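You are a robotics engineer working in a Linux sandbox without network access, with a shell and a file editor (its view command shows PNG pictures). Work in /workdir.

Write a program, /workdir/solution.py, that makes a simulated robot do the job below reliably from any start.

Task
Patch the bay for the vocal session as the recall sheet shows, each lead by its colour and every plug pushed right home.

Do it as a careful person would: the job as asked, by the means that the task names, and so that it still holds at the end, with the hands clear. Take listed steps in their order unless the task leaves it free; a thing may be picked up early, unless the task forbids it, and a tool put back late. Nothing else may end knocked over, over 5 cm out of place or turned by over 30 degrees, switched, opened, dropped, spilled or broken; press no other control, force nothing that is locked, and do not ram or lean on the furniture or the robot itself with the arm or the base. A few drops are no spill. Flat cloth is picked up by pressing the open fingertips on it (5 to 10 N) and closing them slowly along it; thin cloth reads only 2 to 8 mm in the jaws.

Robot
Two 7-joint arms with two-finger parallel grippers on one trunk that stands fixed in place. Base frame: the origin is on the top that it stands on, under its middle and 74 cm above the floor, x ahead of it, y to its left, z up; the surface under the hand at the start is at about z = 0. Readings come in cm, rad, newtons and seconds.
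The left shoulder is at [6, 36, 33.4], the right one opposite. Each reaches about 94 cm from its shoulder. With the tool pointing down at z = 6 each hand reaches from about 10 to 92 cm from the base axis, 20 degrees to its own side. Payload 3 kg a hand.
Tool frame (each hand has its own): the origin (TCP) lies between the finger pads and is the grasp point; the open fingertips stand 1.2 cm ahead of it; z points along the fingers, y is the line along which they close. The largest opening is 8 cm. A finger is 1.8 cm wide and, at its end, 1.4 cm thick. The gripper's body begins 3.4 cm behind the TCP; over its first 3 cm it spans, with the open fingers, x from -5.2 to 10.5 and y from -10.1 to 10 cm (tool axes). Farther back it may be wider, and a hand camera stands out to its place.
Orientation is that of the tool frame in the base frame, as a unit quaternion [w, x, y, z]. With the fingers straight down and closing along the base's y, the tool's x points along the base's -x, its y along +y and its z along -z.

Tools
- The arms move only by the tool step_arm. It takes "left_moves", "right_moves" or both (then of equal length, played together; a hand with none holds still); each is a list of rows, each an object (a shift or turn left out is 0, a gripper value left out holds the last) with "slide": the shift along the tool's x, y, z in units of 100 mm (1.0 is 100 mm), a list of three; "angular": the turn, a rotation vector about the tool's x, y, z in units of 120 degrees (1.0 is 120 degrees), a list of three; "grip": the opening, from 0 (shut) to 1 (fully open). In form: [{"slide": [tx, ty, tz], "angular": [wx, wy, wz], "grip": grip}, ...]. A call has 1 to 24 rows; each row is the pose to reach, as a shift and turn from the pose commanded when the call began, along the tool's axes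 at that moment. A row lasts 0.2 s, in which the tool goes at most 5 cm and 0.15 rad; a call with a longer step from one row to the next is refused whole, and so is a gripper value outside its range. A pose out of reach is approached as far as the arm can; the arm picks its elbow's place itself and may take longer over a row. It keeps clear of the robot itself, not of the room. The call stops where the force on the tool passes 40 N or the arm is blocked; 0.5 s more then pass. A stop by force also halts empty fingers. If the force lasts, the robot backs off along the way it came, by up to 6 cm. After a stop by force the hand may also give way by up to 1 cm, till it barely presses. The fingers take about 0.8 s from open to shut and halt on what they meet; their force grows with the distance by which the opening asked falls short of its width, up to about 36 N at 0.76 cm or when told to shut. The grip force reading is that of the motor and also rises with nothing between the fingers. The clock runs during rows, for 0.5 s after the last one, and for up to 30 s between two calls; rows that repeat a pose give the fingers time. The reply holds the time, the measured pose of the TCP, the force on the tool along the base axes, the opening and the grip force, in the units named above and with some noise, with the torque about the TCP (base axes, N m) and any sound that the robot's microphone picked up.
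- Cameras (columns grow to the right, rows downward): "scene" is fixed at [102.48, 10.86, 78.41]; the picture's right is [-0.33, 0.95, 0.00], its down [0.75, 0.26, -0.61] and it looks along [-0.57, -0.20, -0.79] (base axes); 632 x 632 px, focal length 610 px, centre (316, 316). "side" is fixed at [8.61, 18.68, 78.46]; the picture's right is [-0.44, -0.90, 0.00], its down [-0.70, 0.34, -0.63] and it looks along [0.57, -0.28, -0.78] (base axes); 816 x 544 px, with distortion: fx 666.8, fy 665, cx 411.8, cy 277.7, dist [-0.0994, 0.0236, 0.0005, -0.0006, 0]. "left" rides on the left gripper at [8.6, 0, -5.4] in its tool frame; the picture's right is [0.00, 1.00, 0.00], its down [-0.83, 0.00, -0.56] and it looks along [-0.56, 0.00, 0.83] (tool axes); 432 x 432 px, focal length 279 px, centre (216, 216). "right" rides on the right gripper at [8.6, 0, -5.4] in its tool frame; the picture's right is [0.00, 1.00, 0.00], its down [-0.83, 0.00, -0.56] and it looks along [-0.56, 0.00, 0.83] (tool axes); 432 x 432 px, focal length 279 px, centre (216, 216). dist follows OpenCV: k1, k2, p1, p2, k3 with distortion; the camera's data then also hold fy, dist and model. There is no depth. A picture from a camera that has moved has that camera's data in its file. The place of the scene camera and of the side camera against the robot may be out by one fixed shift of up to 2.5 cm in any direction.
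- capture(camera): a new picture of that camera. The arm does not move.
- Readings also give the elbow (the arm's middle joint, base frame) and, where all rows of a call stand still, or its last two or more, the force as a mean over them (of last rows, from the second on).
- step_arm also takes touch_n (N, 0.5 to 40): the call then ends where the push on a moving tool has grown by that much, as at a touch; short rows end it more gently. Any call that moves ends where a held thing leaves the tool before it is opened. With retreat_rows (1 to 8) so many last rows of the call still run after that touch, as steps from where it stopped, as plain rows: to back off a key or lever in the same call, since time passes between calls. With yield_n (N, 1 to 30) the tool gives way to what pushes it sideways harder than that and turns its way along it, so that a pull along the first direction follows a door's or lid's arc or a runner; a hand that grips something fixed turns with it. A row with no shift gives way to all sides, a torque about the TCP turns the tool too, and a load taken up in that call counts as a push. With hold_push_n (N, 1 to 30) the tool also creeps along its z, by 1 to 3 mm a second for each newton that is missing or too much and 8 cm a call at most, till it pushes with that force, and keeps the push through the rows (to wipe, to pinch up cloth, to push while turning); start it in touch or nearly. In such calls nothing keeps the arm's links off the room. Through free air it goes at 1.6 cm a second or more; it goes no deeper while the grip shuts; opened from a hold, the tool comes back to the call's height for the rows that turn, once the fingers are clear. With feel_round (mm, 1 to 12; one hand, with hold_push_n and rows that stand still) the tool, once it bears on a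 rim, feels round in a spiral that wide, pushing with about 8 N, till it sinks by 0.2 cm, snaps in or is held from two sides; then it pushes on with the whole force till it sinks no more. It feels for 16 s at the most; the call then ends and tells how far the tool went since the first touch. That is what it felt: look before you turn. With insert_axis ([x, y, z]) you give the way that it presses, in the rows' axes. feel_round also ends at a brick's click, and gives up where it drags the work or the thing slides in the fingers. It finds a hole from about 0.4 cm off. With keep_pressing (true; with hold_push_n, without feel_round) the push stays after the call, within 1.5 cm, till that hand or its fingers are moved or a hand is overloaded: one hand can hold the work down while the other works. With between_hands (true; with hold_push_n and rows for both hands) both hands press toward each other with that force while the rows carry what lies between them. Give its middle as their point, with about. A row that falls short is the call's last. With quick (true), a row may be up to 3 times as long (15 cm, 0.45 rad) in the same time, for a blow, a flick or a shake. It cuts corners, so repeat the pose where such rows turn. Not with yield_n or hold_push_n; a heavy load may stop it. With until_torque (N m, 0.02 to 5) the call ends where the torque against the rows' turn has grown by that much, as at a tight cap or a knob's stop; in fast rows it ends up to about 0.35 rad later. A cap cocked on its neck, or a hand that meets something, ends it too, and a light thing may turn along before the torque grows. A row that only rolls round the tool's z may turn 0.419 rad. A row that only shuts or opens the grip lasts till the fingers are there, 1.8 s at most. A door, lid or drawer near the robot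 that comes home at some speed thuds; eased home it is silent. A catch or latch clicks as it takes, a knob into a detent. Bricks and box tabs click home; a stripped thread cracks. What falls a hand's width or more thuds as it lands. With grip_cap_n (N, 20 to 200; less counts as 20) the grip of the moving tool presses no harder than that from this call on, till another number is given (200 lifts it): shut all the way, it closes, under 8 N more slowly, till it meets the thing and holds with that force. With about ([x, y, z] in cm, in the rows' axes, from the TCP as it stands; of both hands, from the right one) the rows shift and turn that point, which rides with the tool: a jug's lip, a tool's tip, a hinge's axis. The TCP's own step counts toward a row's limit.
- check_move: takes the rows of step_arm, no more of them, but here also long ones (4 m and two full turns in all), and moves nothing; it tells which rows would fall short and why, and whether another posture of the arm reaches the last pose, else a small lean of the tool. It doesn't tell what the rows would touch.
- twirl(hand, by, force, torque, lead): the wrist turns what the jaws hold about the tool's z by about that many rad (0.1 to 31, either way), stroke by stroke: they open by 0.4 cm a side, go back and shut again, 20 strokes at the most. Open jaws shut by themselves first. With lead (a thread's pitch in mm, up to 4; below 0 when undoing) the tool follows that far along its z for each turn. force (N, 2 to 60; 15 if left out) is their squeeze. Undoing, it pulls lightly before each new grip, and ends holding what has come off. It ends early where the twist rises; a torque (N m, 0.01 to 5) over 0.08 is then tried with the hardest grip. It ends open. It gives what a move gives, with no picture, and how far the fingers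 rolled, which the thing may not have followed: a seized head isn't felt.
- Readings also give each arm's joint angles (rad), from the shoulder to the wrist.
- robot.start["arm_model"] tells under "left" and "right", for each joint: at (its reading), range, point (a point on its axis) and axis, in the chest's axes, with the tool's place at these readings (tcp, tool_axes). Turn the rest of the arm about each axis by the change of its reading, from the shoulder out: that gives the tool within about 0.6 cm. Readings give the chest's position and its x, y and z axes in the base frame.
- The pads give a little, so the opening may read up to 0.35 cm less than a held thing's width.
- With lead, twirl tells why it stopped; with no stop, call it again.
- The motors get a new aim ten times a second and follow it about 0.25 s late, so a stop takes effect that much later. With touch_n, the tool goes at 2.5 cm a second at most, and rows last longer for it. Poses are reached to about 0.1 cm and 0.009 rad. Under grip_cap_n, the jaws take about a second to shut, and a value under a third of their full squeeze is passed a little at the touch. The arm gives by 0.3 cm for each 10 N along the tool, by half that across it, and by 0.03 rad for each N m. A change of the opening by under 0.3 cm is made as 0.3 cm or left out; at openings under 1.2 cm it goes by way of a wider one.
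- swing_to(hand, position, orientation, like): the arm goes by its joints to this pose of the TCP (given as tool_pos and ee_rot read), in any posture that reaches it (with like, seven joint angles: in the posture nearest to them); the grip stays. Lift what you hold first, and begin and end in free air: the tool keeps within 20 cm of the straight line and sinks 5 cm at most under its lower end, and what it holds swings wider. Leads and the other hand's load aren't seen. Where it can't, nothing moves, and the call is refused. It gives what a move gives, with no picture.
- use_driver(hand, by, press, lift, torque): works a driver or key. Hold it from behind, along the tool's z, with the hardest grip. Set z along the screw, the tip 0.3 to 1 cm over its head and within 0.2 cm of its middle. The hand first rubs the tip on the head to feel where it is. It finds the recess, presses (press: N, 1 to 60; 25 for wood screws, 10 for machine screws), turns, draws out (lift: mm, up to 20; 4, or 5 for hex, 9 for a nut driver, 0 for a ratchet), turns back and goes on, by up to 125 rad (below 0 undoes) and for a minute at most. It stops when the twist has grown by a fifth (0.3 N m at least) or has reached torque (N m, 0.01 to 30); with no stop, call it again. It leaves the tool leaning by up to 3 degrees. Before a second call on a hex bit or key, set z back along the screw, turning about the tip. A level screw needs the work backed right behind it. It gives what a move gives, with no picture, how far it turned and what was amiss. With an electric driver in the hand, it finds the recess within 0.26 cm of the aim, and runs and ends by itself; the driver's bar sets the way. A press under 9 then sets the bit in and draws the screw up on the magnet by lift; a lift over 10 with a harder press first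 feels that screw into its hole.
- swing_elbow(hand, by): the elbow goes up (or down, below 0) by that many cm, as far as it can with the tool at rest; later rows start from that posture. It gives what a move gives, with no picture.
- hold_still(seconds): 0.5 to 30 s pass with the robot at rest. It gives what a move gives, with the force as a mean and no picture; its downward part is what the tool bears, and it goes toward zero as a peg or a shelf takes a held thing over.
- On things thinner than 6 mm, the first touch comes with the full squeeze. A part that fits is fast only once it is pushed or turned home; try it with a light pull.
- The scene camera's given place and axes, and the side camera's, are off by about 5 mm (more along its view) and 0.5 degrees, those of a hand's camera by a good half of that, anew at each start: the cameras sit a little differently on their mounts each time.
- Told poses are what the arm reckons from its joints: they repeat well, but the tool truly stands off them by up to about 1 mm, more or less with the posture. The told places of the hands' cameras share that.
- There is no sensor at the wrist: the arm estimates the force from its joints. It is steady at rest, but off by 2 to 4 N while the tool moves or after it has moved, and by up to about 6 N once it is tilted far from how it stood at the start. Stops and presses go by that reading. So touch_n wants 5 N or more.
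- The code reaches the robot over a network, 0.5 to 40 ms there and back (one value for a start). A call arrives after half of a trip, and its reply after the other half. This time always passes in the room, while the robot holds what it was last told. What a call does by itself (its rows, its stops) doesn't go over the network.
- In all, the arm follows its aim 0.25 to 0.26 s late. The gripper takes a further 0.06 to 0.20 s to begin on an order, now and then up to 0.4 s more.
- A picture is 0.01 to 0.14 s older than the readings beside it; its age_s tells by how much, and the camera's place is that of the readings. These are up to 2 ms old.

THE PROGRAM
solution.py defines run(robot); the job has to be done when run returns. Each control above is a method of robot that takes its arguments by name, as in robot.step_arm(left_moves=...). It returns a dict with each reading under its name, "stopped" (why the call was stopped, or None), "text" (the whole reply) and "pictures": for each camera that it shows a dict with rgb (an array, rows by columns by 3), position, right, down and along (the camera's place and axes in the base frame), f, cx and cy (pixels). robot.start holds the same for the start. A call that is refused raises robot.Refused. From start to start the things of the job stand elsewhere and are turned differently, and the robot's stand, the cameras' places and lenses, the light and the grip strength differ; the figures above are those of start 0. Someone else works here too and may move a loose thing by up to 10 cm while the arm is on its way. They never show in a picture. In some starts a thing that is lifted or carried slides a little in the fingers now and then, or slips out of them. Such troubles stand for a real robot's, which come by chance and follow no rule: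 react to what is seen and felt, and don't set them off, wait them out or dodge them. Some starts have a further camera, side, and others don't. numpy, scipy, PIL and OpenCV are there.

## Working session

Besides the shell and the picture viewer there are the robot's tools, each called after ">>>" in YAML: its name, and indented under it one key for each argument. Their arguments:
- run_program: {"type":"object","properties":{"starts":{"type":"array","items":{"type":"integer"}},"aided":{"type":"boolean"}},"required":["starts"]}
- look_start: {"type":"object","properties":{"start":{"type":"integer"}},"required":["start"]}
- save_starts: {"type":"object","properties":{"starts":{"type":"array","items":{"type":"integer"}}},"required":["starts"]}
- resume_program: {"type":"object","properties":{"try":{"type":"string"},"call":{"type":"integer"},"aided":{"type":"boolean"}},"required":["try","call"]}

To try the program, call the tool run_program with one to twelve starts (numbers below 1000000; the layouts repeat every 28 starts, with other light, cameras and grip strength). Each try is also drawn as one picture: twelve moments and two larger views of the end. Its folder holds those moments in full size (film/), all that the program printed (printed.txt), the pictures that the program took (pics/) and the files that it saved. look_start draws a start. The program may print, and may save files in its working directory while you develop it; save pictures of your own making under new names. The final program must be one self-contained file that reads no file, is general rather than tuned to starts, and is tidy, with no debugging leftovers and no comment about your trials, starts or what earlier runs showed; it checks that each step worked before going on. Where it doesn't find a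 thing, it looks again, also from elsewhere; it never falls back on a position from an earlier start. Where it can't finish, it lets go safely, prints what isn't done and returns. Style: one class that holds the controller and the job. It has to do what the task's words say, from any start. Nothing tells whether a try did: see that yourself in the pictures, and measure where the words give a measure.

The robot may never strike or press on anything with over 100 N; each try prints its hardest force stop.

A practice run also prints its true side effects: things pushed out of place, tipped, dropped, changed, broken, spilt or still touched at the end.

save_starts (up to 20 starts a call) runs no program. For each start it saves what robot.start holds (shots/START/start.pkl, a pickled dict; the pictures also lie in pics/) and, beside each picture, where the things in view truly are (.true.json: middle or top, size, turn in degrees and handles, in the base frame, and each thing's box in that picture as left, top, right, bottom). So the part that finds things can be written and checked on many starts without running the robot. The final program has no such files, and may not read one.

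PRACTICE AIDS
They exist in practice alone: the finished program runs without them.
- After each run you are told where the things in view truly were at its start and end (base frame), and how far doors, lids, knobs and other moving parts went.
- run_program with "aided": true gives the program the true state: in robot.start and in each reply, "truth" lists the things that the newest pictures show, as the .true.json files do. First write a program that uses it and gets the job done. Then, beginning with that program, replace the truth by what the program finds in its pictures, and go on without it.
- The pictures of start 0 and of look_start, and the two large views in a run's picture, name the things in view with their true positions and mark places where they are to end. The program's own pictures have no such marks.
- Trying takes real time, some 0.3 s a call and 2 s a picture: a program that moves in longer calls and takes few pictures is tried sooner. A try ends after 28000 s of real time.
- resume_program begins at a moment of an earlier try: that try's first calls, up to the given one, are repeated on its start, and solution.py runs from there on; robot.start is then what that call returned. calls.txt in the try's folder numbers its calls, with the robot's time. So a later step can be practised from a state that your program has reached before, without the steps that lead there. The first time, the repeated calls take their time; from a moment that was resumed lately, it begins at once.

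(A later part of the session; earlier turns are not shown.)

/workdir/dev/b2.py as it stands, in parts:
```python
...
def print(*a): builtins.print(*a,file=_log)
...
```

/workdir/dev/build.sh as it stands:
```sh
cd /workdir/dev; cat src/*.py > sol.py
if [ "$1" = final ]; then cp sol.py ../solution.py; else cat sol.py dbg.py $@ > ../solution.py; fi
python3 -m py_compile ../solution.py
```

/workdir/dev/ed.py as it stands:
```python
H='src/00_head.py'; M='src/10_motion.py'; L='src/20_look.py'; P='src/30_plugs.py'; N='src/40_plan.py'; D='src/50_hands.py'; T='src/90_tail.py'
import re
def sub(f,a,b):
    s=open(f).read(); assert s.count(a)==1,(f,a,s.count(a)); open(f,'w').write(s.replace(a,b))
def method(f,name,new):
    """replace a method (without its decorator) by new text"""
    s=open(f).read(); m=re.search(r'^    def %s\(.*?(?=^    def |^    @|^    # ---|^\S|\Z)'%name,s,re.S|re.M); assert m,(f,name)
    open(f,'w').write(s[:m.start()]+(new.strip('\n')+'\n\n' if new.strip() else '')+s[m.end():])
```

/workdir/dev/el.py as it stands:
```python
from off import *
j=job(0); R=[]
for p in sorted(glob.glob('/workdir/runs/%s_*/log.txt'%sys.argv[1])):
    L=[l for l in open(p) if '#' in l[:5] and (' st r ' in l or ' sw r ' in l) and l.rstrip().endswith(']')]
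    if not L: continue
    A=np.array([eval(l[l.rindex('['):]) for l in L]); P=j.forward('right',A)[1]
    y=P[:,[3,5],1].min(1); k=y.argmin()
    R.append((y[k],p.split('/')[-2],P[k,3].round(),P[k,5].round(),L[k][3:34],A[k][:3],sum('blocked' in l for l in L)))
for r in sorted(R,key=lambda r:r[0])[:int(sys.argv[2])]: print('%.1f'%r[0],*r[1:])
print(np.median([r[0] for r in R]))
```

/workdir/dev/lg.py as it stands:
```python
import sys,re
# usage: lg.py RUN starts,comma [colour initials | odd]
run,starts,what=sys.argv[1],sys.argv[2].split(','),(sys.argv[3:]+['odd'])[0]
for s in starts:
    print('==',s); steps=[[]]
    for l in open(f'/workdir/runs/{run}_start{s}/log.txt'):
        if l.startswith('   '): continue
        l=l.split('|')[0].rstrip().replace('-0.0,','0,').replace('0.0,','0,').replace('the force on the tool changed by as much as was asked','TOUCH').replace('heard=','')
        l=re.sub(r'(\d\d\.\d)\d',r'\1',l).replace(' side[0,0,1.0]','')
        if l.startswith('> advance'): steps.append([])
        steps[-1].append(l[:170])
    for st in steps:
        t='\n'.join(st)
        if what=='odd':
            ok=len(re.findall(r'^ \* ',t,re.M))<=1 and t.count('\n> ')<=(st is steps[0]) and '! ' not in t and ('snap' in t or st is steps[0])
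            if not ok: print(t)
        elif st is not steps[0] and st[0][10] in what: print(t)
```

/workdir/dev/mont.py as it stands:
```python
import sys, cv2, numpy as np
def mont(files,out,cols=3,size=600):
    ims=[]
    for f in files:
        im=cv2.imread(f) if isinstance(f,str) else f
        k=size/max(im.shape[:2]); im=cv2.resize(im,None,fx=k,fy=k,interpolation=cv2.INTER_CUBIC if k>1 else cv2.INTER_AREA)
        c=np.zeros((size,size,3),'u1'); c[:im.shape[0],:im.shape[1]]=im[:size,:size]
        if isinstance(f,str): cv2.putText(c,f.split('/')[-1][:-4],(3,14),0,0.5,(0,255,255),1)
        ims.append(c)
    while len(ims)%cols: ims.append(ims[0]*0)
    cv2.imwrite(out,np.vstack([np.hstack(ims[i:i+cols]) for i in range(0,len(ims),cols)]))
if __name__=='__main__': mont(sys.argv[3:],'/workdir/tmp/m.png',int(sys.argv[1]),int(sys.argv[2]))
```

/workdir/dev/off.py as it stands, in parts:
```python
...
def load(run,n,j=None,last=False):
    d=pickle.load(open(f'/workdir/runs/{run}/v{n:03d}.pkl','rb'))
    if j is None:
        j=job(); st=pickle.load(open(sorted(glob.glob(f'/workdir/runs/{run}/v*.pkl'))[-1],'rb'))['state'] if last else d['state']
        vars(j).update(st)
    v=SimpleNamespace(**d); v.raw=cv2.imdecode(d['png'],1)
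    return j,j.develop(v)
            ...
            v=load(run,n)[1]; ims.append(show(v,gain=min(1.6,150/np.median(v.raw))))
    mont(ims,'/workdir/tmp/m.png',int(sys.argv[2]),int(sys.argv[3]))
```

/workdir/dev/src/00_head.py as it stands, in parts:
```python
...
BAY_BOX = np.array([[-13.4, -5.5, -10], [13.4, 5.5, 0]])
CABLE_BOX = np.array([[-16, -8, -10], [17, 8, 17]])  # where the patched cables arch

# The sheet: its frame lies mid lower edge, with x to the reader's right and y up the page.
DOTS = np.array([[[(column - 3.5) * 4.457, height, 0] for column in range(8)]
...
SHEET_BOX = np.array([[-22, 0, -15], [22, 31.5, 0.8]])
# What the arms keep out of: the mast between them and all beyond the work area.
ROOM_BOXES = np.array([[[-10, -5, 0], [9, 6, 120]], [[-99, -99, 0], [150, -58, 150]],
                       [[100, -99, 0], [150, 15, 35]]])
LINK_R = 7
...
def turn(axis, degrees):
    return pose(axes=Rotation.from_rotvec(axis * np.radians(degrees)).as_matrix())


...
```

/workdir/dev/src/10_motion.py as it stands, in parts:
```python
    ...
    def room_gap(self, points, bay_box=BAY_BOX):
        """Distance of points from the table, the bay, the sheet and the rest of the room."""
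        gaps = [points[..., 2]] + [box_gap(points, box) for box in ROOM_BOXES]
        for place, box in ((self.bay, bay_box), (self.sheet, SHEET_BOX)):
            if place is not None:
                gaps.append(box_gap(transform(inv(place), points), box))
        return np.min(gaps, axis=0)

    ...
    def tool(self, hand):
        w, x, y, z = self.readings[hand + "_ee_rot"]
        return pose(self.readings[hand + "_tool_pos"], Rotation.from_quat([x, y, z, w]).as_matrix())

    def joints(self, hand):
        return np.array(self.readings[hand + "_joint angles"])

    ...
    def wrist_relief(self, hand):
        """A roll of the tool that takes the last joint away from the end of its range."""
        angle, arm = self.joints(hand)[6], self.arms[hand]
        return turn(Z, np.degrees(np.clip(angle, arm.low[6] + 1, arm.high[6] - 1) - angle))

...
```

```bash
cd /workdir/dev; python3 - <<'E'
from ed import *
method(M,'wrist_relief','''    def wrist_relief(self, hand):
        """A roll of the tool that takes the last joint away from the end of its range."""
        angle, arm = self.joints(hand)[6], self.arms[hand]
        roll = np.clip(angle, arm.low[6] + 1, arm.high[6] - 1) - angle
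        return turn(arm.axes[6] @ arm.tool[:3, :3], np.degrees(roll))
''')
E
python3 el.py 027 3 | head -40; python3 - <<'E'
import json,glob
d=json.load(open(f'/workdir/shots/3/pics/000_scene.true.json'))
print(d.keys(), [ (t['name']) for t in d['things']])
E
```

```text
-53.0 027_start116 [ 21. -53.  57.] [ 40. -21.  44.] #466 st r (48.35,-18.88,23.52)  [-1.2  0.8  1.8] 0
-51.9 027_start120 [ 26. -52.  54.] [ 42. -18.  43.] #436 st r (48.61,-13.71,22.94)  [-1.   0.9  1.7] 3
-50.6 027_start115 [ 13. -51.  62.] [ 34. -24.  43.] #472 st r (42.66,-18.96,23.60)  [-1.6  0.6  2.1] 0
-41.504862038578096
dict_keys(['time_s', 'things']) ['green jack lead', 'green jack plug', 'green jack plug', 'red jack lead', 'red jack plug', 'red jack plug', 'yellow jack lead', 'yellow jack plug', 'yellow jack plug', 'purple jack lead', 'purple jack plug', 'purple jack plug', 'orange jack lead', 'orange jack plug', 'orange jack plug', 'white jack lead']
```

```bash
cd /workdir/dev; python3 - <<'E'
from off import *
ims=[]
for s in (0,3,4,17,21,7):
    im=cv2.imread(f'/workdir/shots/{s}/pics/000_scene.png'); cv2.putText(im,str(s),(5,25),0,.9,(0,255,255),2); ims.append(im)
mont(ims,'/workdir/tmp/m.png',3,500)
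E
```

```text
(no output)
```

View /workdir/tmp/m.png

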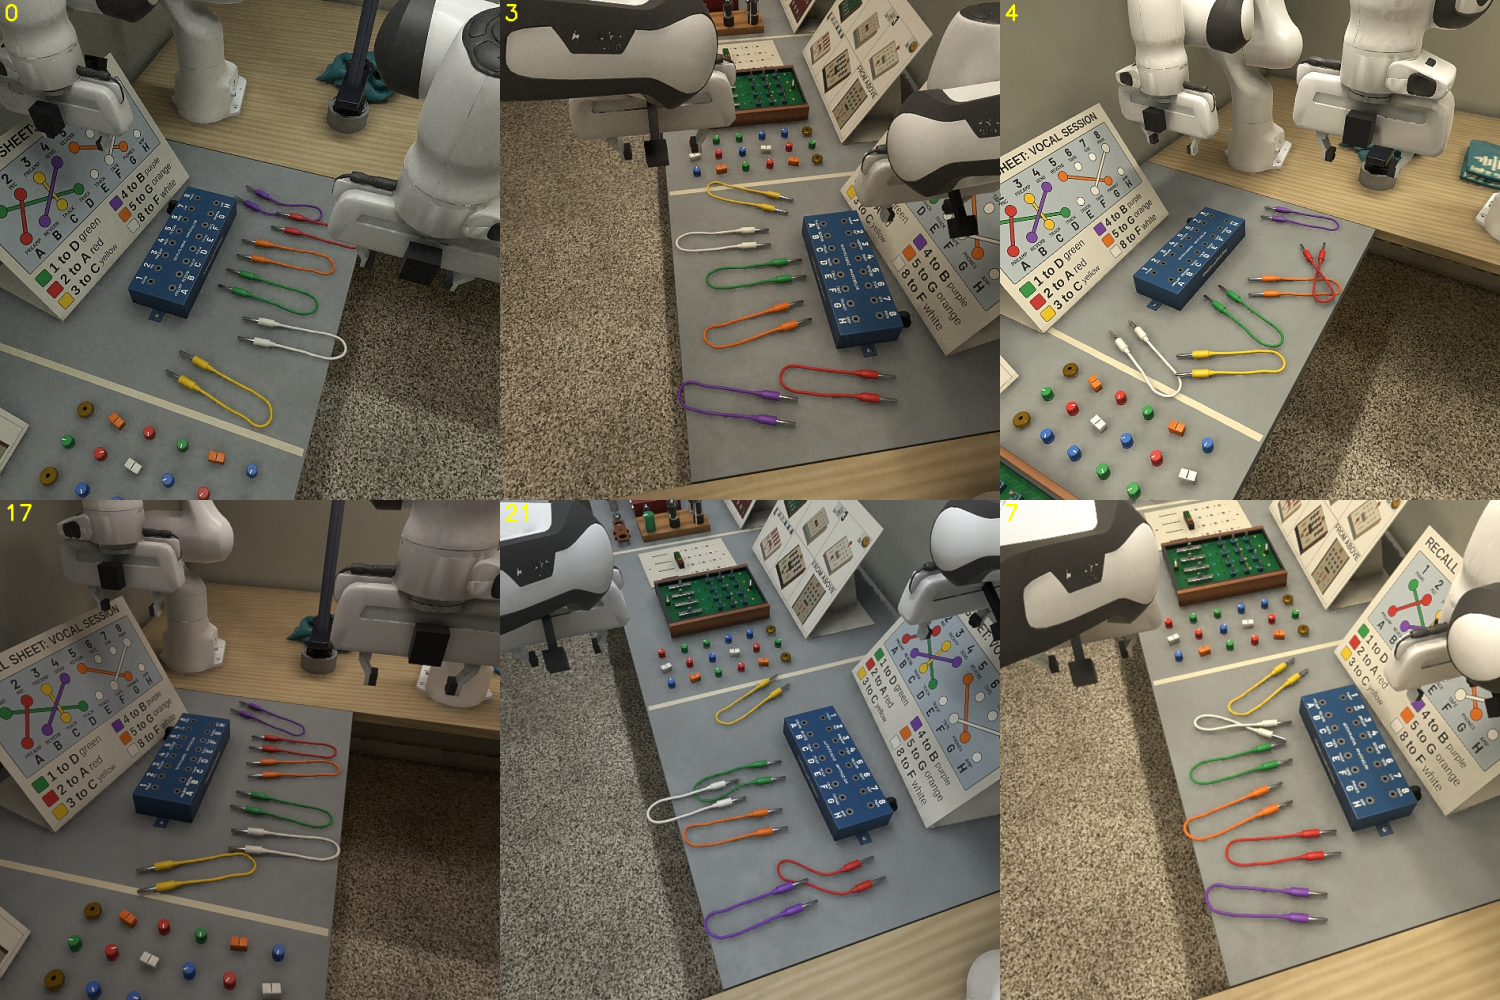

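```bash
cd /workdir/dev; python3 - <<'E'
from ed import *
sub(H,'''ROOM_BOXES = np.array([[[-10, -5, 0], [9, 6, 120]], [[-99, -99, 0], [150, -58, 150]],
                       [[100, -99, 0], [150, 15, 35]]])''','''ROOM_BOXES = np.array([[[-10, -5, 0], [9, 6, 120]], [[100, -99, 0], [150, 15, 35]]])''')
sub(H,'''# where the patched cables arch
''','''# where the patched cables arch
WALL_BOX = np.array([[-150, -99, -10], [150, -37, 150]])
''')
sub(M,'((self.bay, bay_box), (self.sheet, SHEET_BOX))','((self.bay, bay_box), (self.bay, WALL_BOX), (self.sheet, SHEET_BOX))')
E
sh build.sh; time python3 p1.py 3 4 21 7 8 13 26 17 0 1 2>&1 | cut -c1-220
```

```text
3 | y:NONE RELAY r90/c4[72 -16]/-27->[74 -8]/30 | r:NONE RELAY l90/c11[29 -25]/-16->[26 -16]/-15 | p:l44/c10[28 -8]/-18F0 15s
4 | y:r44/c4[73 -12]/33R-80 | r:l44/c30[38 -5]/136F0 no l90/c70[37 -2]/103->[41 -11]/-0 | p:r44/c15[26 -19]/13F-5 no l90/c12[26 -19]/13->[26 -16]/-0 17s
21 | y:r44/c11[80 -22]/23F-5 | r:r44/c5[29 -23]/4R-80 | p:l44/c10[29 -10]/2F0 7s
7 | y:r44/c10[77 -17]/25F0 | r:r44/c4[36 -9]/-11R-90 | p:l44/c10[27 -3]/-21F0 6s
8 | y:r44/c15[79 -19]/12F0 no r90/c11[79 -19]/12->[77 -11]/30 | r:r44/c4[36 -10]/7R-90 | p:l44/c11[26 -11]/0F0 12s
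13 | y:NONE RELAY r90/c6[75 -5]/-36->[53 -6]/-15 | r:r44/c9[37 -6]/16R-90 | p:l44/c10[30 -16]/-2F0 12s
26 | y:r44/c7[74 -10]/13R-80 | r:r44/c4[37 -8]/20R-90 | p:NONE RELAY l90/c17[30 -16]/-30->[29 -11]/-15 11s
17 | y:r44/c12[80 -16]/26F0 | r:r44/c4[38 -8]/5R-90 | p:l44/c10[26 -14]/-19F0 6s
0 | y:l44/c36[73 -11]/-11F0 RELAY r90/c4[73 -11]/-11->[71 -11]/15 | r:r44/c4[36 -5]/2R-90 | p:l44/c10[31 -13]/-17F0 11s
1 | y:r44/c10[79 -22]/27F0 | r:NONE RELAY l90/c10[30 -18]/-18->[29 -11]/-15 | p:l44/c11[30  1]/4F0 10s
real	0m55.112s
user	1m45.607s
sys	0m1.356s
```

>>> run_program:
  starts: [157,147,148,166,143,144,149,153,155,163,141,161]
  aided: true

```text
start 157: the program ran to its end; ended at 996 s after 529 calls; force stops 0; side effects: none; picture: runs/028_start157/film.png
truly, at the start (base frame, cm): green jack lead middle [58.6, 3.4, 0.4]; green jack plug middle [60.2, -6.5, 0.7], turned 178.0 degrees; green jack plug middle [56.2, -6.3, 0.7], turned 178.0 degrees; red jack lead middle [38.9, 2.5, 0.4]; red jack plug middle [41.7, -7.1, 0.7], turned -175.0 degrees; red jack plug middle [37.7, -7.4, 0.7], turned -175.0 degrees; yellow jack lead middle [73.8, -8.1, 0.4]; yellow jack plug middle [79.9, -16.0, 0.7], turned -154.0 degrees; yellow jack plug middle [76.3, -17.8, 0.7], turned -154.0 degrees; purple jack lead middle [30.9, -5.1, 0.4]; purple jack plug middle [29.5, -15.0, 0.7], turned 160.0 degrees; purple jack plug middle [25.7, -13.7, 0.7], turned 161.0 degrees; orange jack lead middle [45.4, 3.4, 0.4]; orange jack plug middle [50.2, -5.4, 0.7], turned -163.0 degrees; orange jack plug middle [46.4, -6.6, 0.7], turned -163.0 degrees; white jack lead middle [66.2, 5.1, 0.4]
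truly, at the end (base frame, cm): green jack lead middle [57.8, -23.3, 13.6]; green jack plug middle [62.9, -23.1, 5.4], turned -126.0 degrees; green jack plug middle [53.6, -18.9, 5.4], turned -2.0 degrees; red jack lead middle [61.1, -20.6, 15.1]; red jack plug middle [62.9, -18.9, 5.4], turned -80.0 degrees; red jack plug middle [59.8, -23.1, 5.4], turned -89.0 degrees; yellow jack lead middle [52.7, -23.9, 8.9]; yellow jack plug middle [56.7, -18.9, 5.4], turned 1.0 degrees; yellow jack plug middle [56.6, -23.1, 5.4], turned -30.0 degrees; purple jack lead middle [57.7, -24.2, 13.7]; purple jack plug middle [53.5, -23.1, 5.4], turned 37.0 degrees; purple jack plug middle [59.8, -18.9, 5.4], turned -2.0 degrees; orange jack lead middle [45.9, -25.4, 10.6]; orange jack plug middle [44.2, -18.9, 5.4], turned -6.0 degrees; orange jack plug middle [50.4, -23.1, 5.4], turned 24.0 degrees; white jack lead middle [45.6, -23.2, 14.3]
Done: the bay is patched as the recall sheet shows.

start 147: the program ran to its end; ended at 1064 s after 530 calls; force stops 0; side effects: none; picture: runs/028_start147/film.png
truly, at the start (base frame, cm): green jack lead middle [57.0, 2.6, 0.4]; green jack plug middle [58.9, -7.2, 0.7], turned 180.0 degrees; green jack plug middle [54.9, -7.2, 0.7], turned 180.0 degrees; red jack lead middle [39.8, 0.4, 0.4]; red jack plug middle [39.9, -9.5, 0.7], turned 169.0 degrees; red jack plug middle [36.0, -8.8, 0.7], turned 169.0 degrees; yellow jack lead middle [71.3, -8.3, 0.4]; yellow jack plug middle [77.3, -16.3, 0.7], turned -155.0 degrees; yellow jack plug middle [73.7, -18.0, 0.7], turned -155.0 degrees; purple jack lead middle [32.5, 5.6, 0.4]; purple jack plug middle [30.8, -4.3, 0.7], turned 159.0 degrees; purple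 jack plug middle [27.1, -2.8, 0.7], turned 159.0 degrees; orange jack lead middle [47.1, 5.7, 0.4]; orange jack plug middle [50.4, -3.8, 0.7], turned -172.0 degrees; orange jack plug middle [46.4, -4.3, 0.7], turned -172.0 degrees; white jack lead middle [66.5, -0.6, 0.7]
truly, at the end (base frame, cm): green jack lead middle [57.4, -23.1, 14.4]; green jack plug middle [53.5, -18.9, 5.4], turned 12.0 degrees; green jack plug middle [62.9, -23.1, 5.5], turned -12.0 degrees; red jack lead middle [58.2, -19.5, 13.5]; red jack plug middle [62.9, -18.9, 5.4], turned -72.0 degrees; red jack plug middle [59.8, -23.1, 5.4], turned -76.0 degrees; yellow jack lead middle [52.2, -22.9, 9.1]; yellow jack plug middle [56.7, -18.9, 5.4], turned -1.0 degrees; yellow jack plug middle [56.6, -23.1, 5.4], turned -32.0 degrees; purple jack lead middle [57.6, -25.0, 12.7]; purple jack plug middle [53.5, -23.1, 5.4], turned 39.0 degrees; purple jack plug middle [59.7, -18.9, 5.4], turned 4.0 degrees; orange jack lead middle [46.0, -25.4, 10.3]; orange jack plug middle [44.2, -18.9, 5.4], turned -5.0 degrees; orange jack plug middle [50.4, -23.1, 5.4], turned 24.0 degrees; white jack lead middle [45.2, -22.5, 14.6]
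Done: the bay is patched as the recall sheet shows.

start 148: the program ran to its end; ended at 1021 s after 516 calls; force stops 0; side effects: none; picture: runs/028_start148/film.png
truly, at the start (base frame, cm): green jack lead middle [60.5, -0.2, 0.4]; green jack plug middle [60.5, -10.1, 0.7], turned 168.0 degrees; green jack plug middle [56.6, -9.3, 0.7], turned 169.0 degrees; red jack lead middle [36.4, 0.7, 0.4]; red jack plug middle [39.5, -8.8, 0.7], turned -174.0 degrees; red jack plug middle [35.5, -9.3, 0.7], turned -173.0 degrees; yellow jack lead middle [74.9, -9.2, 0.4]; yellow jack plug middle [78.8, -18.4, 0.7], turned -168.0 degrees; yellow jack plug middle [74.9, -19.3, 0.7], turned -168.0 degrees; purple jack lead middle [27.6, -0.8, 0.4]; purple jack plug middle [29.6, -10.6, 0.7], turned -180.0 degrees; purple jack plug middle [25.6, -10.7, 0.7], turned -180.0 degrees; orange jack lead middle [49.7, 1.8, 0.4]; orange jack plug middle [52.4, -7.8, 0.7], turned -176.0 degrees; orange jack plug middle [48.4, -8.1, 0.7], turned -176.0 degrees; white jack lead middle [66.5, 1.7, 0.4]
truly, at the end (base frame, cm): green jack lead middle [57.4, -23.2, 14.4]; green jack plug middle [53.5, -18.9, 5.4], turned 14.0 degrees; green jack plug middle [62.9, -23.1, 5.7], turned -3.0 degrees; red jack lead middle [58.4, -19.5, 13.7]; red jack plug middle [62.8, -18.9, 5.4], turned -77.0 degrees; red jack plug middle [59.8, -23.1, 5.4], turned -82.0 degrees; yellow jack lead middle [52.0, -22.6, 9.0]; yellow jack plug middle [56.7, -18.9, 5.4], turned -4.0 degrees; yellow jack plug middle [56.6, -23.1, 5.4], turned -51.0 degrees; purple jack lead middle [57.3, -24.6, 13.3]; purple jack plug middle [53.5, -23.1, 5.4], turned 17.0 degrees; purple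 jack plug middle [59.7, -18.9, 5.4], turned 0.0 degrees; orange jack lead middle [46.4, -25.4, 9.7]; orange jack plug middle [44.2, -18.9, 5.4], turned 4.0 degrees; orange jack plug middle [50.5, -23.1, 5.4], turned 34.0 degrees; white jack lead middle [45.4, -23.2, 14.4]
Done: the bay is patched as the recall sheet shows.

start 166: the program ran to its end; ended at 1999 s after 1047 calls; force stops 0; side effects: none; picture: runs/028_start166/film.png
truly, at the start (base frame, cm): green jack lead middle [54.9, -0.6, 0.4]; green jack plug middle [56.9, -10.4, 0.7], turned 180.0 degrees; green jack plug middle [52.9, -10.4, 0.7], turned -180.0 degrees; red jack lead middle [35.6, 1.7, 0.4]; red jack plug middle [40.9, -6.8, 0.7], turned -160.0 degrees; red jack plug middle [37.1, -8.1, 0.7], turned -160.0 degrees; yellow jack lead middle [74.0, 0.0, 0.4]; yellow jack plug middle [78.1, -9.1, 0.7], turned -167.0 degrees; yellow jack plug middle [74.2, -10.0, 0.7], turned -167.0 degrees; purple jack lead middle [33.3, -7.1, 0.4]; purple jack plug middle [33.3, -17.2, 0.7], turned 150.0 degrees; purple jack plug middle [29.8, -15.2, 0.7], turned 150.0 degrees; orange jack lead middle [48.0, 3.3, 0.4]; orange jack plug middle [49.3, -6.6, 0.7], turned 176.0 degrees; orange jack plug middle [45.3, -6.3, 0.7], turned 176.0 degrees; white jack lead middle [65.6, 6.6, 0.4]
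truly, at the end (base frame, cm): green jack lead middle [57.5, -24.2, 12.1]; green jack plug middle [62.9, -23.1, 5.5], turned -34.0 degrees; green jack plug middle [53.6, -18.9, 5.4], turned 3.0 degrees; red jack lead middle [58.2, -19.6, 13.9]; red jack plug middle [62.8, -18.9, 5.4], turned -69.0 degrees; red jack plug middle [59.8, -23.1, 5.4], turned -80.0 degrees; yellow jack lead middle [54.4, -24.2, 8.6]; yellow jack plug middle [56.7, -18.9, 5.4], turned -63.0 degrees; yellow jack plug middle [56.7, -23.1, 5.4], turned -77.0 degrees; purple jack lead middle [57.4, -24.5, 9.8]; purple jack plug middle [53.5, -23.1, 5.4], turned 66.0 degrees; purple jack plug middle [59.7, -18.9, 5.4], turned -2.0 degrees; orange jack lead middle [46.2, -25.5, 9.9]; orange jack plug middle [44.2, -18.9, 5.4], turned -2.0 degrees; orange jack plug middle [50.4, -23.1, 5.4], turned 29.0 degrees; white jack lead middle [41.4, -16.9, 8.5]
Setback: no plug is in the fingers
Setback: no plug is in the fingers
Setback: no hand can draw its plug out
Setback: no plug is in the fingers
Setback: the fingers met something on the way to the plug
Not done: these leads are not home: white

start 143: the program ran to its end; ended at 1260 s after 628 calls; force stops 0; side effects: none; picture: runs/028_start143/film.png
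truly, at the start (base frame, cm): green jack lead middle [56.3, -5.8, 0.4]; green jack plug middle [58.1, -15.6, 0.7], turned 179.0 degrees; green jack plug middle [54.1, -15.5, 0.7], turned 179.0 degrees; red jack lead middle [33.5, -15.5, 0.4]; red jack plug middle [32.7, -25.4, 0.7], turned 164.0 degrees; red jack plug middle [28.9, -24.4, 0.7], turned 164.0 degrees; yellow jack lead middle [78.5, -8.1, 0.4]; yellow jack plug middle [75.8, -17.7, 0.7], turned 153.0 degrees; yellow jack plug middle [72.2, -15.9, 0.7], turned 153.0 degrees; purple jack lead middle [32.9, 1.2, 0.4]; purple jack plug middle [31.7, -8.8, 0.7], turned 162.0 degrees; purple jack plug middle [27.9, -7.5, 0.7], turned 162.0 degrees; orange jack lead middle [44.6, -4.3, 0.4]; orange jack plug middle [48.1, -13.7, 0.7], turned -171.0 degrees; orange jack plug middle [44.2, -14.3, 0.7], turned -171.0 degrees; white jack lead middle [65.9, -0.7, 0.4]
truly, at the end (base frame, cm): green jack lead middle [57.6, -28.7, 13.0]; green jack plug middle [62.9, -28.1, 5.4], turned -53.0 degrees; green jack plug middle [53.6, -23.9, 5.4], turned 0.0 degrees; red jack lead middle [59.9, -25.4, 14.9]; red jack plug middle [62.8, -23.9, 5.4], turned -79.0 degrees; red jack plug middle [59.8, -28.1, 5.4], turned -85.0 degrees; yellow jack lead middle [55.9, -26.1, 15.2]; yellow jack plug middle [56.7, -23.9, 5.4], turned -64.0 degrees; yellow jack plug middle [56.7, -28.1, 5.4], turned -70.0 degrees; purple jack lead middle [57.5, -29.6, 13.3]; purple jack plug middle [53.5, -28.1, 5.4], turned 29.0 degrees; purple jack plug middle [59.7, -23.9, 5.4], turned -1.0 degrees; orange jack lead middle [46.2, -30.4, 10.3]; orange jack plug middle [44.2, -23.9, 5.4], turned 5.0 degrees; orange jack plug middle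 [50.4, -28.1, 5.4], turned 29.0 degrees; white jack lead middle [45.5, -28.2, 14.4]
Done: the bay is patched as the recall sheet shows.

start 144: the program ran to its end; ended at 1932 s after 999 calls; force stops 0; side effects: none; picture: runs/028_start144/film.png
truly, at the start (base frame, cm): green jack lead middle [61.8, -5.1, 0.4]; green jack plug middle [61.0, -15.1, 0.7], turned 164.0 degrees; green jack plug middle [57.2, -14.0, 0.7], turned 164.0 degrees; red jack lead middle [45.5, 1.1, 1.0]; red jack plug middle [38.2, -5.1, 0.7], turned -44.0 degrees; red jack plug middle [36.5, -1.9, 0.8], turned -77.0 degrees; yellow jack lead middle [69.6, -2.5, 0.4]; yellow jack plug middle [76.5, -9.7, 0.7], turned -147.0 degrees; yellow jack plug middle [73.1, -11.8, 0.7], turned -147.0 degrees; purple jack lead middle [25.8, -8.2, 0.4]; purple jack plug middle [29.9, -17.3, 0.7], turned -167.0 degrees; purple jack plug middle [26.0, -18.2, 0.7], turned -167.0 degrees; orange jack lead middle [47.1, -0.2, 0.4]; orange jack plug middle [53.9, -7.6, 0.7], turned -150.0 degrees; orange jack plug middle [50.1, -9.8, 0.7], turned -151.0 degrees; white jack lead middle [78.9, -15.9, 0.4]
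truly, at the end (base frame, cm): green jack lead middle [57.7, -28.4, 13.2]; green jack plug middle [62.9, -28.1, 5.4], turned -111.0 degrees; green jack plug middle [53.6, -23.9, 5.4], turned 8.0 degrees; red jack lead middle [61.2, -25.6, 15.1]; red jack plug middle [59.8, -28.1, 5.4], turned 92.0 degrees; red jack plug middle [62.9, -23.9, 5.4], turned 95.0 degrees; yellow jack lead middle [56.0, -26.1, 15.2]; yellow jack plug middle [56.7, -23.9, 5.4], turned -66.0 degrees; yellow jack plug middle [56.7, -28.1, 5.4], turned -74.0 degrees; purple jack lead middle [57.5, -29.5, 13.5]; purple jack plug middle [53.5, -28.1, 5.4], turned 31.0 degrees; purple jack plug middle [59.8, -23.9, 5.4], turned -6.0 degrees; orange jack lead middle [46.4, -30.5, 9.9]; orange jack plug middle [44.2, -23.9, 5.4], turned 0.0 degrees; orange jack plug middle [50.5, -28.1, 5.4], turned 26.0 degrees; white jack lead middle [57.2, -9.1, 0.8]
Setback: the arm fell short
Setback: no plug is in the fingers
Setback: no plug is in the fingers
Setback: no hand can draw its plug out
Setback: no plug is in the fingers
Setback: no hand can draw its plug out
Not done: these leads are not home: white

start 149: the program ran to its end; ended at 1013 s after 528 calls; force stops 0; side effects: none; picture: runs/028_start149/film.png
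truly, at the start (base frame, cm): green jack lead middle [56.7, 2.6, 0.4]; green jack plug middle [57.2, -7.3, 0.7], turned 172.0 degrees; green jack plug middle [53.3, -6.8, 0.7], turned 172.0 degrees; red jack lead middle [37.3, 0.1, 0.4]; red jack plug middle [39.6, -9.5, 0.7], turned -178.0 degrees; red jack plug middle [35.6, -9.8, 0.7], turned -180.0 degrees; yellow jack lead middle [75.7, -9.8, 0.4]; yellow jack plug middle [76.2, -19.8, 0.7], turned 171.0 degrees; yellow jack plug middle [72.2, -19.2, 0.7], turned 171.0 degrees; purple jack lead middle [30.8, -5.5, 0.4]; purple jack plug middle [29.5, -15.5, 0.7], turned 161.0 degrees; purple jack plug middle [25.7, -14.1, 0.7], turned 161.0 degrees; orange jack lead middle [43.5, 2.7, 0.4]; orange jack plug middle [48.7, -5.8, 0.7], turned -160.0 degrees; orange jack plug middle [45.0, -7.2, 0.7], turned -160.0 degrees; white jack lead middle [64.1, 2.4, 0.4]
truly, at the end (base frame, cm): green jack lead middle [57.8, -23.8, 12.7]; green jack plug middle [62.9, -23.1, 5.5], turned -30.0 degrees; green jack plug middle [53.6, -18.9, 5.4], turned -1.0 degrees; red jack lead middle [63.4, -25.3, 9.6]; red jack plug middle [59.8, -23.1, 5.5], turned -30.0 degrees; red jack plug middle [62.9, -18.9, 5.4], turned 1.0 degrees; yellow jack lead middle [55.8, -22.7, 12.4]; yellow jack plug middle [56.7, -18.9, 5.4], turned -60.0 degrees; yellow jack plug middle [56.7, -23.1, 5.4], turned -77.0 degrees; purple jack lead middle [58.2, -25.1, 12.3]; purple jack plug middle [53.5, -23.1, 5.4], turned 29.0 degrees; purple jack plug middle [59.8, -18.9, 5.4], turned -1.0 degrees; orange jack lead middle [46.2, -25.4, 10.6]; orange jack plug middle [44.2, -18.9, 5.4], turned 1.0 degrees; orange jack plug middle [50.5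, -23.1, 5.4], turned 33.0 degrees; white jack lead middle [45.4, -22.4, 14.7]
Done: the bay is patched as the recall sheet shows.

start 153: the program ran to its end; ended at 2962 s after 1561 calls; force stops 1, the hardest at 54 N; side effects: none; picture: runs/028_start153/film.png
truly, at the start (base frame, cm): green jack lead middle [63.4, 2.3, 0.6]; green jack plug middle [59.5, -6.5, 0.7], turned 146.0 degrees; green jack plug middle [58.0, -5.8, 0.7], turned 156.0 degrees; red jack lead middle [36.1, 3.8, 0.4]; red jack plug middle [39.8, -5.3, 0.7], turned -169.0 degrees; red jack plug middle [36.9, -6.0, 0.7], turned -164.0 degrees; yellow jack lead middle [83.0, 1.7, 0.4]; yellow jack plug middle [78.9, -7.4, 0.7], turned 144.0 degrees; yellow jack plug middle [75.6, -5.0, 0.7], turned 144.0 degrees; purple jack lead middle [32.5, -6.3, 0.4]; purple jack plug middle [34.2, -16.2, 0.7], turned 179.0 degrees; purple jack plug middle [30.2, -16.0, 0.7], turned 178.0 degrees; orange jack lead middle [44.7, 0.1, 0.4]; orange jack plug middle [48.2, -9.3, 0.7], turned -171.0 degrees; orange jack plug middle [44.3, -9.9, 0.7], turned -171.0 degrees; white jack lead middle [67.6, 0.4, 0.5]
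truly, at the end (base frame, cm): green jack lead middle [55.8, -14.2, 6.8]; green jack plug middle [53.5, -18.9, 5.4], turned 12.0 degrees; green jack plug middle [54.4, -12.4, 0.7], turned 98.0 degrees; red jack lead middle [59.9, -20.0, 14.6]; red jack plug middle [62.8, -18.9, 5.4], turned -102.0 degrees; red jack plug middle [59.8, -23.1, 5.4], turned -112.0 degrees; yellow jack lead middle [60.4, -23.4, 8.1]; yellow jack plug middle [56.6, -23.1, 5.6], turned 53.0 degrees; yellow jack plug middle [56.7, -18.9, 5.4], turned -4.0 degrees; purple jack lead middle [57.3, -24.4, 13.6]; purple jack plug middle [53.5, -23.1, 5.4], turned 27.0 degrees; purple jack plug middle [59.7, -18.9, 5.4], turned -5.0 degrees; orange jack lead middle [46.1, -25.5, 9.9]; orange jack plug middle [44.2, -18.9, 5.4], turned 0.0 degrees; orange jack plug middle [50.5, -23.1, 5.4], turned 21.0 degrees; white jack lead middle [46.5, -24.1, 12.3]
Setback: the plug would not go home
Setback: the plug would not go home
Setback: the plug would not go home
Setback: no plug is in the fingers
Setback: no plug is in the fingers
Setback: the fingers met something on the way to the plug
Setback: the fingers met something on the way to the plug
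Setback: the fingers met something on the way to the plug
Setback: the plug would not go home
Setback: the fingers met something on the way to the plug
Setback: the fingers met something on the way to the plug
Setback: no plug is in the fingers
Setback: stopped (left hand): the force on the tool passed its limit at 54 N (the readings are from after the stop); the commanded pose is now the measured one
Setback: the plug is no longer where it was seen
Setback: stopped in row 2 (right hand): the held thing left the tool; the commanded pose is now the measured one
Not done: these leads are not home: green

start 155: the program ran to its end; ended at 981 s after 518 calls; force stops 0; side effects: none; picture: runs/028_start155/film.png
truly, at the start (base frame, cm): green jack lead middle [54.7, 4.4, 0.4]; green jack plug middle [59.3, -4.5, 0.7], turned -164.0 degrees; green jack plug middle [55.4, -5.6, 0.7], turned -164.0 degrees; red jack lead middle [39.4, 1.4, 0.4]; red jack plug middle [41.4, -8.3, 0.7], turned -180.0 degrees; red jack plug middle [37.4, -8.3, 0.7], turned -180.0 degrees; yellow jack lead middle [73.6, -3.2, 0.4]; yellow jack plug middle [78.2, -12.1, 0.7], turned -164.0 degrees; yellow jack plug middle [74.3, -13.2, 0.7], turned -164.0 degrees; purple jack lead middle [26.8, 5.1, 0.4]; purple jack plug middle [31.3, -3.8, 0.7], turned -165.0 degrees; purple jack plug middle [27.4, -4.9, 0.7], turned -165.0 degrees; orange jack lead middle [46.8, 4.9, 0.4]; orange jack plug middle [50.3, -4.5, 0.7], turned -171.0 degrees; orange jack plug middle [46.3, -5.1, 0.7], turned -171.0 degrees; white jack lead middle [67.4, 6.6, 0.4]
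truly, at the end (base frame, cm): green jack lead middle [57.8, -23.4, 13.4]; green jack plug middle [62.9, -23.1, 5.4], turned -103.0 degrees; green jack plug middle [53.6, -18.9, 5.4], turned 4.0 degrees; red jack lead middle [61.2, -20.7, 15.1]; red jack plug middle [62.9, -18.9, 5.4], turned -87.0 degrees; red jack plug middle [59.8, -23.1, 5.4], turned -93.0 degrees; yellow jack lead middle [56.0, -21.0, 15.2]; yellow jack plug middle [56.7, -18.9, 5.4], turned -73.0 degrees; yellow jack plug middle [56.7, -23.1, 5.4], turned -84.0 degrees; purple jack lead middle [57.7, -24.3, 13.6]; purple jack plug middle [53.5, -23.1, 5.4], turned 34.0 degrees; purple jack plug middle [59.7, -18.9, 5.4], turned 5.0 degrees; orange jack lead middle [46.3, -25.4, 9.7]; orange jack plug middle [44.2, -18.9, 5.4], turned 0.0 degrees; orange jack plug middle [50.5, -23.1, 5.4], turned 28.0 degrees; white jack lead middle [45.5, -22.6, 14.6]
Done: the bay is patched as the recall sheet shows.

start 163: the program ran to its end; ended at 1856 s after 975 calls; force stops 0; side effects: none; picture: runs/028_start163/film.png
truly, at the start (base frame, cm): green jack lead middle [54.7, 4.7, 0.4]; green jack plug middle [59.0, -4.3, 0.7], turned -166.0 degrees; green jack plug middle [55.2, -5.3, 0.7], turned -166.0 degrees; red jack lead middle [39.3, 7.0, 0.4]; red jack plug middle [41.9, -2.6, 0.7], turned -176.0 degrees; red jack plug middle [37.9, -2.9, 0.7], turned -176.0 degrees; yellow jack lead middle [68.7, -8.2, 1.3]; yellow jack plug middle [74.2, -16.2, 0.7], turned -155.0 degrees; yellow jack plug middle [70.6, -17.9, 0.7], turned -155.0 degrees; purple jack lead middle [29.2, -6.9, 0.4]; purple jack plug middle [30.4, -16.8, 0.7], turned 176.0 degrees; purple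 jack plug middle [26.4, -16.5, 0.7], turned 176.0 degrees; orange jack lead middle [45.4, 1.5, 0.4]; orange jack plug middle [49.9, -7.4, 0.7], turned -165.0 degrees; orange jack plug middle [46.0, -8.4, 0.7], turned -165.0 degrees; white jack lead middle [70.0, 3.2, 0.4]
truly, at the end (base frame, cm): green jack lead middle [55.0, -24.1, 11.4]; green jack plug middle [62.8, -23.1, 5.4], turned -116.0 degrees; green jack plug middle [53.6, -18.9, 5.4], turned -129.0 degrees; red jack lead middle [57.8, -19.4, 13.4]; red jack plug middle [62.8, -18.9, 5.4], turned -84.0 degrees; red jack plug middle [59.7, -23.1, 5.4], turned -87.0 degrees; yellow jack lead middle [58.7, -17.7, 6.9]; yellow jack plug middle [49.8, -14.4, 0.9], turned -95.0 degrees; yellow jack plug middle [56.6, -23.1, 5.4], turned -92.0 degrees; purple jack lead middle [57.8, -25.1, 9.5]; purple jack plug middle [53.5, -23.1, 5.4], turned 35.0 degrees; purple jack plug middle [59.7, -18.9, 5.4], turned 4.0 degrees; orange jack lead middle [45.9, -25.3, 10.1]; orange jack plug middle [44.2, -18.9, 5.4], turned -5.0 degrees; orange jack plug middle [50.4, -23.1, 5.4], turned 23.0 degrees; white jack lead middle [45.6, -22.7, 14.5]
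Setback: no plug is in the fingers
Setback: the plug could not be set in as it was held
Setback: no plug is in the fingers
Setback: no hand can draw its plug out
Setback: no plug is in the fingers
Setback: the fingers met something on the way to the plug
Setback: the fingers met something on the way to the plug
Setback: the fingers met something on the way to the plug
Not done: these leads are not home: yellow

start 141: the program ran to its end; ended at 1108 s after 555 calls; force stops 0; side effects: none; picture: runs/028_start141/film.png
truly, at the start (base frame, cm): green jack lead middle [58.4, 1.1, 0.4]; green jack plug middle [60.5, -8.7, 0.7], turned -179.0 degrees; green jack plug middle [56.5, -8.7, 0.7], turned -179.0 degrees; red jack lead middle [34.9, -9.0, 0.4]; red jack plug middle [33.7, -19.0, 0.7], turned 162.0 degrees; red jack plug middle [29.9, -17.7, 0.7], turned 162.0 degrees; yellow jack lead middle [72.6, -14.0, 0.4]; yellow jack plug middle [78.8, -21.8, 0.7], turned -153.0 degrees; yellow jack plug middle [75.2, -23.6, 0.7], turned -153.0 degrees; purple jack lead middle [31.2, 10.9, 0.3]; purple jack plug middle [33.8, 1.3, 0.7], turned -176.0 degrees; purple jack plug middle [29.9, 1.0, 0.7], turned -176.0 degrees; orange jack lead middle [50.2, 1.2, 0.4]; orange jack plug middle [52.3, -8.6, 0.7], turned -180.0 degrees; orange jack plug middle [48.3, -8.6, 0.7], turned -180.0 degrees; white jack lead middle [67.2, 0.6, 0.4]
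truly, at the end (base frame, cm): green jack lead middle [57.9, -23.3, 13.5]; green jack plug middle [62.9, -23.1, 5.4], turned -126.0 degrees; green jack plug middle [53.6, -18.9, 5.5], turned 7.0 degrees; red jack lead middle [61.1, -20.7, 15.1]; red jack plug middle [62.9, -18.9, 5.4], turned -68.0 degrees; red jack plug middle [59.8, -23.1, 5.4], turned -76.0 degrees; yellow jack lead middle [52.2, -22.9, 9.0]; yellow jack plug middle [56.7, -18.9, 5.4], turned -8.0 degrees; yellow jack plug middle [56.6, -23.1, 5.4], turned -43.0 degrees; purple jack lead middle [57.8, -24.2, 13.6]; purple jack plug middle [53.5, -23.1, 5.4], turned 40.0 degrees; purple jack plug middle [59.7, -18.9, 5.4], turned 5.0 degrees; orange jack lead middle [46.3, -25.4, 9.6]; orange jack plug middle [44.2, -18.9, 5.4], turned -1.0 degrees; orange jack plug middle [50.5, -23.1, 5.4], turned 27.0 degrees; white jack lead middle [45.5, -22.6, 14.6]
Done: the bay is patched as the recall sheet shows.

start 161: the program ran to its end; ended at 1059 s after 552 calls; force stops 0; side effects: none; picture: runs/028_start161/film.png
truly, at the start (base frame, cm): green jack lead middle [56.8, -4.1, 0.4]; green jack plug middle [58.5, -14.0, 0.7], turned 172.0 degrees; green jack plug middle [54.6, -13.5, 0.7], turned 172.0 degrees; red jack lead middle [33.5, -13.7, 0.4]; red jack plug middle [33.1, -22.4, 0.7], turned -176.0 degrees; red jack plug middle [29.1, -22.7, 0.7], turned -176.0 degrees; yellow jack lead middle [74.4, -13.8, 0.4]; yellow jack plug middle [80.0, -22.1, 0.7], turned -157.0 degrees; yellow jack plug middle [76.3, -23.7, 0.7], turned -157.0 degrees; purple jack lead middle [30.8, 0.1, 0.3]; purple jack plug middle [33.1, -9.6, 0.8], turned -178.0 degrees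; purple jack plug middle [29.1, -9.8, 0.7], turned -178.0 degrees; orange jack lead middle [47.1, -0.4, 0.4]; orange jack plug middle [48.0, -10.4, 0.7], turned 174.0 degrees; orange jack plug middle [44.0, -9.9, 0.7], turned 174.0 degrees; white jack lead middle [54.4, 5.2, 0.4]
truly, at the end (base frame, cm): green jack lead middle [57.7, -28.0, 13.5]; green jack plug middle [62.8, -28.1, 5.4], turned -129.0 degrees; green jack plug middle [53.5, -23.9, 5.4], turned 4.0 degrees; red jack lead middle [57.8, -25.0, 9.3]; red jack plug middle [62.8, -23.9, 5.4], turned -58.0 degrees; red jack plug middle [59.8, -28.1, 5.4], turned -76.0 degrees; yellow jack lead middle [52.2, -27.8, 8.8]; yellow jack plug middle [56.7, -23.9, 5.4], turned -11.0 degrees; yellow jack plug middle [56.6, -28.1, 5.4], turned -53.0 degrees; purple jack lead middle [58.2, -29.3, 13.3]; purple jack plug middle [53.5, -28.1, 5.4], turned 40.0 degrees; purple jack plug middle [59.8, -23.9, 5.4], turned 0.0 degrees; orange jack lead middle [46.3, -30.4, 9.7]; orange jack plug middle [44.2, -23.9, 5.4], turned -4.0 degrees; orange jack plug middle [50.5, -28.1, 5.4], turned 31.0 degrees; white jack lead middle [45.7, -27.8, 14.5]
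Done: the bay is patched as the recall sheet shows.
```

```bash
cd /workdir/dev; python3 lg.py 028 166 w | grep -v look_at | cut -c1-230 | head -70
```

```text
== 166
> advance white #356 v56
< find ([[66.3,-3.64,0.69],[0.14,0.99,0.0]],[[62.5,-3.21,0.69],[0.09,1.0,0.0]]) TRUE
< reach G(l s44 c10/0 at[62.5,-3.2,0.7]) (1, 5)
< held v60 p44(1.02,0.00,2.22) -> p43(1.01,-0.01,2.25) TRUE
< held v61 p43(1.01,-0.01,2.25) -> p43(1.01,-0.00,2.26) TRUE
< carry S(h-5 c2)
 * #387 st l (47.4,-18.0,8.44) F5 w1.26 sank (-0.03,0.03,-0.74)
 * #389 st l (47.4,-18.1,7.30) F5 w1.29 sank (-0.06,0.00,-1.17) snap
< insert True
> advance white #391 v62
< find ([[43.4,-13.6,2.56],[-0.33,-0.46,0.83]]) TRUE
< reach G(r s51 c7/0 at[43.5,-13.6,2.6] side[-0.2,0.9,0.4]) (0, 7)
< held v65 p51(1.19,0.00,2.02) -> p54(1.22,-0.01,1.92) TRUE
< held v66 p54(1.22,-0.01,1.92) -> p54(1.21,-0.02,1.88) TRUE
< carry S(h90 c4)
 * #424 st r (40.1,-21.5,9.93) F3 w1.27  (-0.23,0.12,-0.28)
< held v67 p54(1.21,-0.02,1.88) -> p54(1.07,-0.03,1.78) TRUE
 * #429 st r (40.7,-22.7,9.01) F2 w1.27 sank (-0.06,0.28,-0.88)
 * #431 st r (39.6,-23.2,6.61) F3 w1.30 sank (-0.74,-0.19,-2.40)
!  insert failed: no plug is in the fingers
> recover  #434 v68
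< inspect v74 2:0.00 3:0.00 4:0.00 5:0.00 A:0.00 B:0.00 C:0.00 F:0.00 G:0.00 TRUE off:
> advance white #462 v75
< find () TRUE
> survey  #473 v78
< find () TRUE
< find () TRUE
< find () TRUE
< choose_relay None None
> replug white #530 v95
< reach G(r s44 c9/4 at[47.4,-18.9,5.3] side[0.1,1.0,0.0]) (1, 5)
 * #538 st r (47.5,-18.1,11.6) F5 w1.29  pop
< held v95 p44(1.04,-0.00,2.17) -> p42(1.10,0.02,2.35) TRUE
< held v96 p42(1.10,0.02,2.35) -> p43(1.11,0.02,2.32) TRUE
< carry S(h-5 c3)
 * #554 st r (47.4,-18.1,8.76) F1 w1.29 sank (-0.02,0.10,-0.76)
 * #556 st r (47.4,-18.0,7.52) F1 w1.30 sank (-0.01,0.09,-1.24) snap
< insert True
< inspect v103 2:0.00 3:0.00 4:0.00 5:0.00 A:0.00 B:0.00 C:0.00 F:0.00 G:0.00 TRUE off:
> advance white #583 v104
< find ([[44.6,-14.2,2.16],[-0.74,-0.2,0.64]]) TRUE
< choose_relay G(r s70 c27/0 at[44.7,-14.2,2.2] side[0.2,0.9,0.5]) [[1.0,0.09,-0.0],[41.0,-10.9,0.84]]
> relay white #590 v106
< reach G(r s70 c27/0 at[44.7,-14.2,2.2] side[0.2,0.9,0.5])
!  relay failed: no plug is in the fingers
> recover  #599 v107
 * #601 st r (44.4,-11.6,7.69) F3 w2.78 the held thing left the tool
< inspect v113 2:0.00 3:0.00 4:0.00 5:0.00 A:0.00 B:0.00 C:0.00 F:0.00 G:0.00 TRUE off:
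> advance white #627 v114
< find ([[44.9,-13.7,2.04],[-0.74,-0.29,0.61]]) TRUE
< choose_relay G(r s70 c18/0 at[44.9,-13.8,2.0] side[0.1,0.9,0.5]) [[0.94,-0.34,-0.0],[45.5,-8.98,0.84]]
> replug white #634 v116
!  replug failed: no hand can draw its plug out
> recover  #634 v116
< inspect v122 2:0.00 3:0.00 4:0.00 5:0.00 A:0.00 B:0.00 C:0.00 F:0.00 G:0.00 TRUE off:
> advance white #660 v123
< find ([[44.9,-13.7,2.08],[-0.74,-0.28,0.61]]) TRUE
< choose_relay G(r s70 c18/0 at[44.9,-13.7,2.1] side[0.1,0.9,0.5]) [[0.94,-0.34,-0.0],[44.0,-10.9,0.84]]
> relay white #667 v125
< reach G(r s70 c18/0 at[44.9,-13.7,2.1] side[0.1,0.9,0.5])
> advance white #758 v136
< find ([[43.6,-12.9,0.79],[-0.91,-0.36,0.19]]) TRUE
< choose_relay G(r s90 c15/0 at[43.7,-12.9,0.8] side[0.1,0.3,0.9]) [[1.0,0.09,-0.0],[53.0,-2.99,0.84]]
> relay white #771 v139
< reach G(r s90 c15/0 at[43.7,-12.9,0.8] side[0.1,0.3,0.9])
> advance white #794 v140
< find () TRUE
< find ([[48.1,-13.5,0.83],[-0.98,-0.07,0.21]]) TRUE
< choose_relay None None
```

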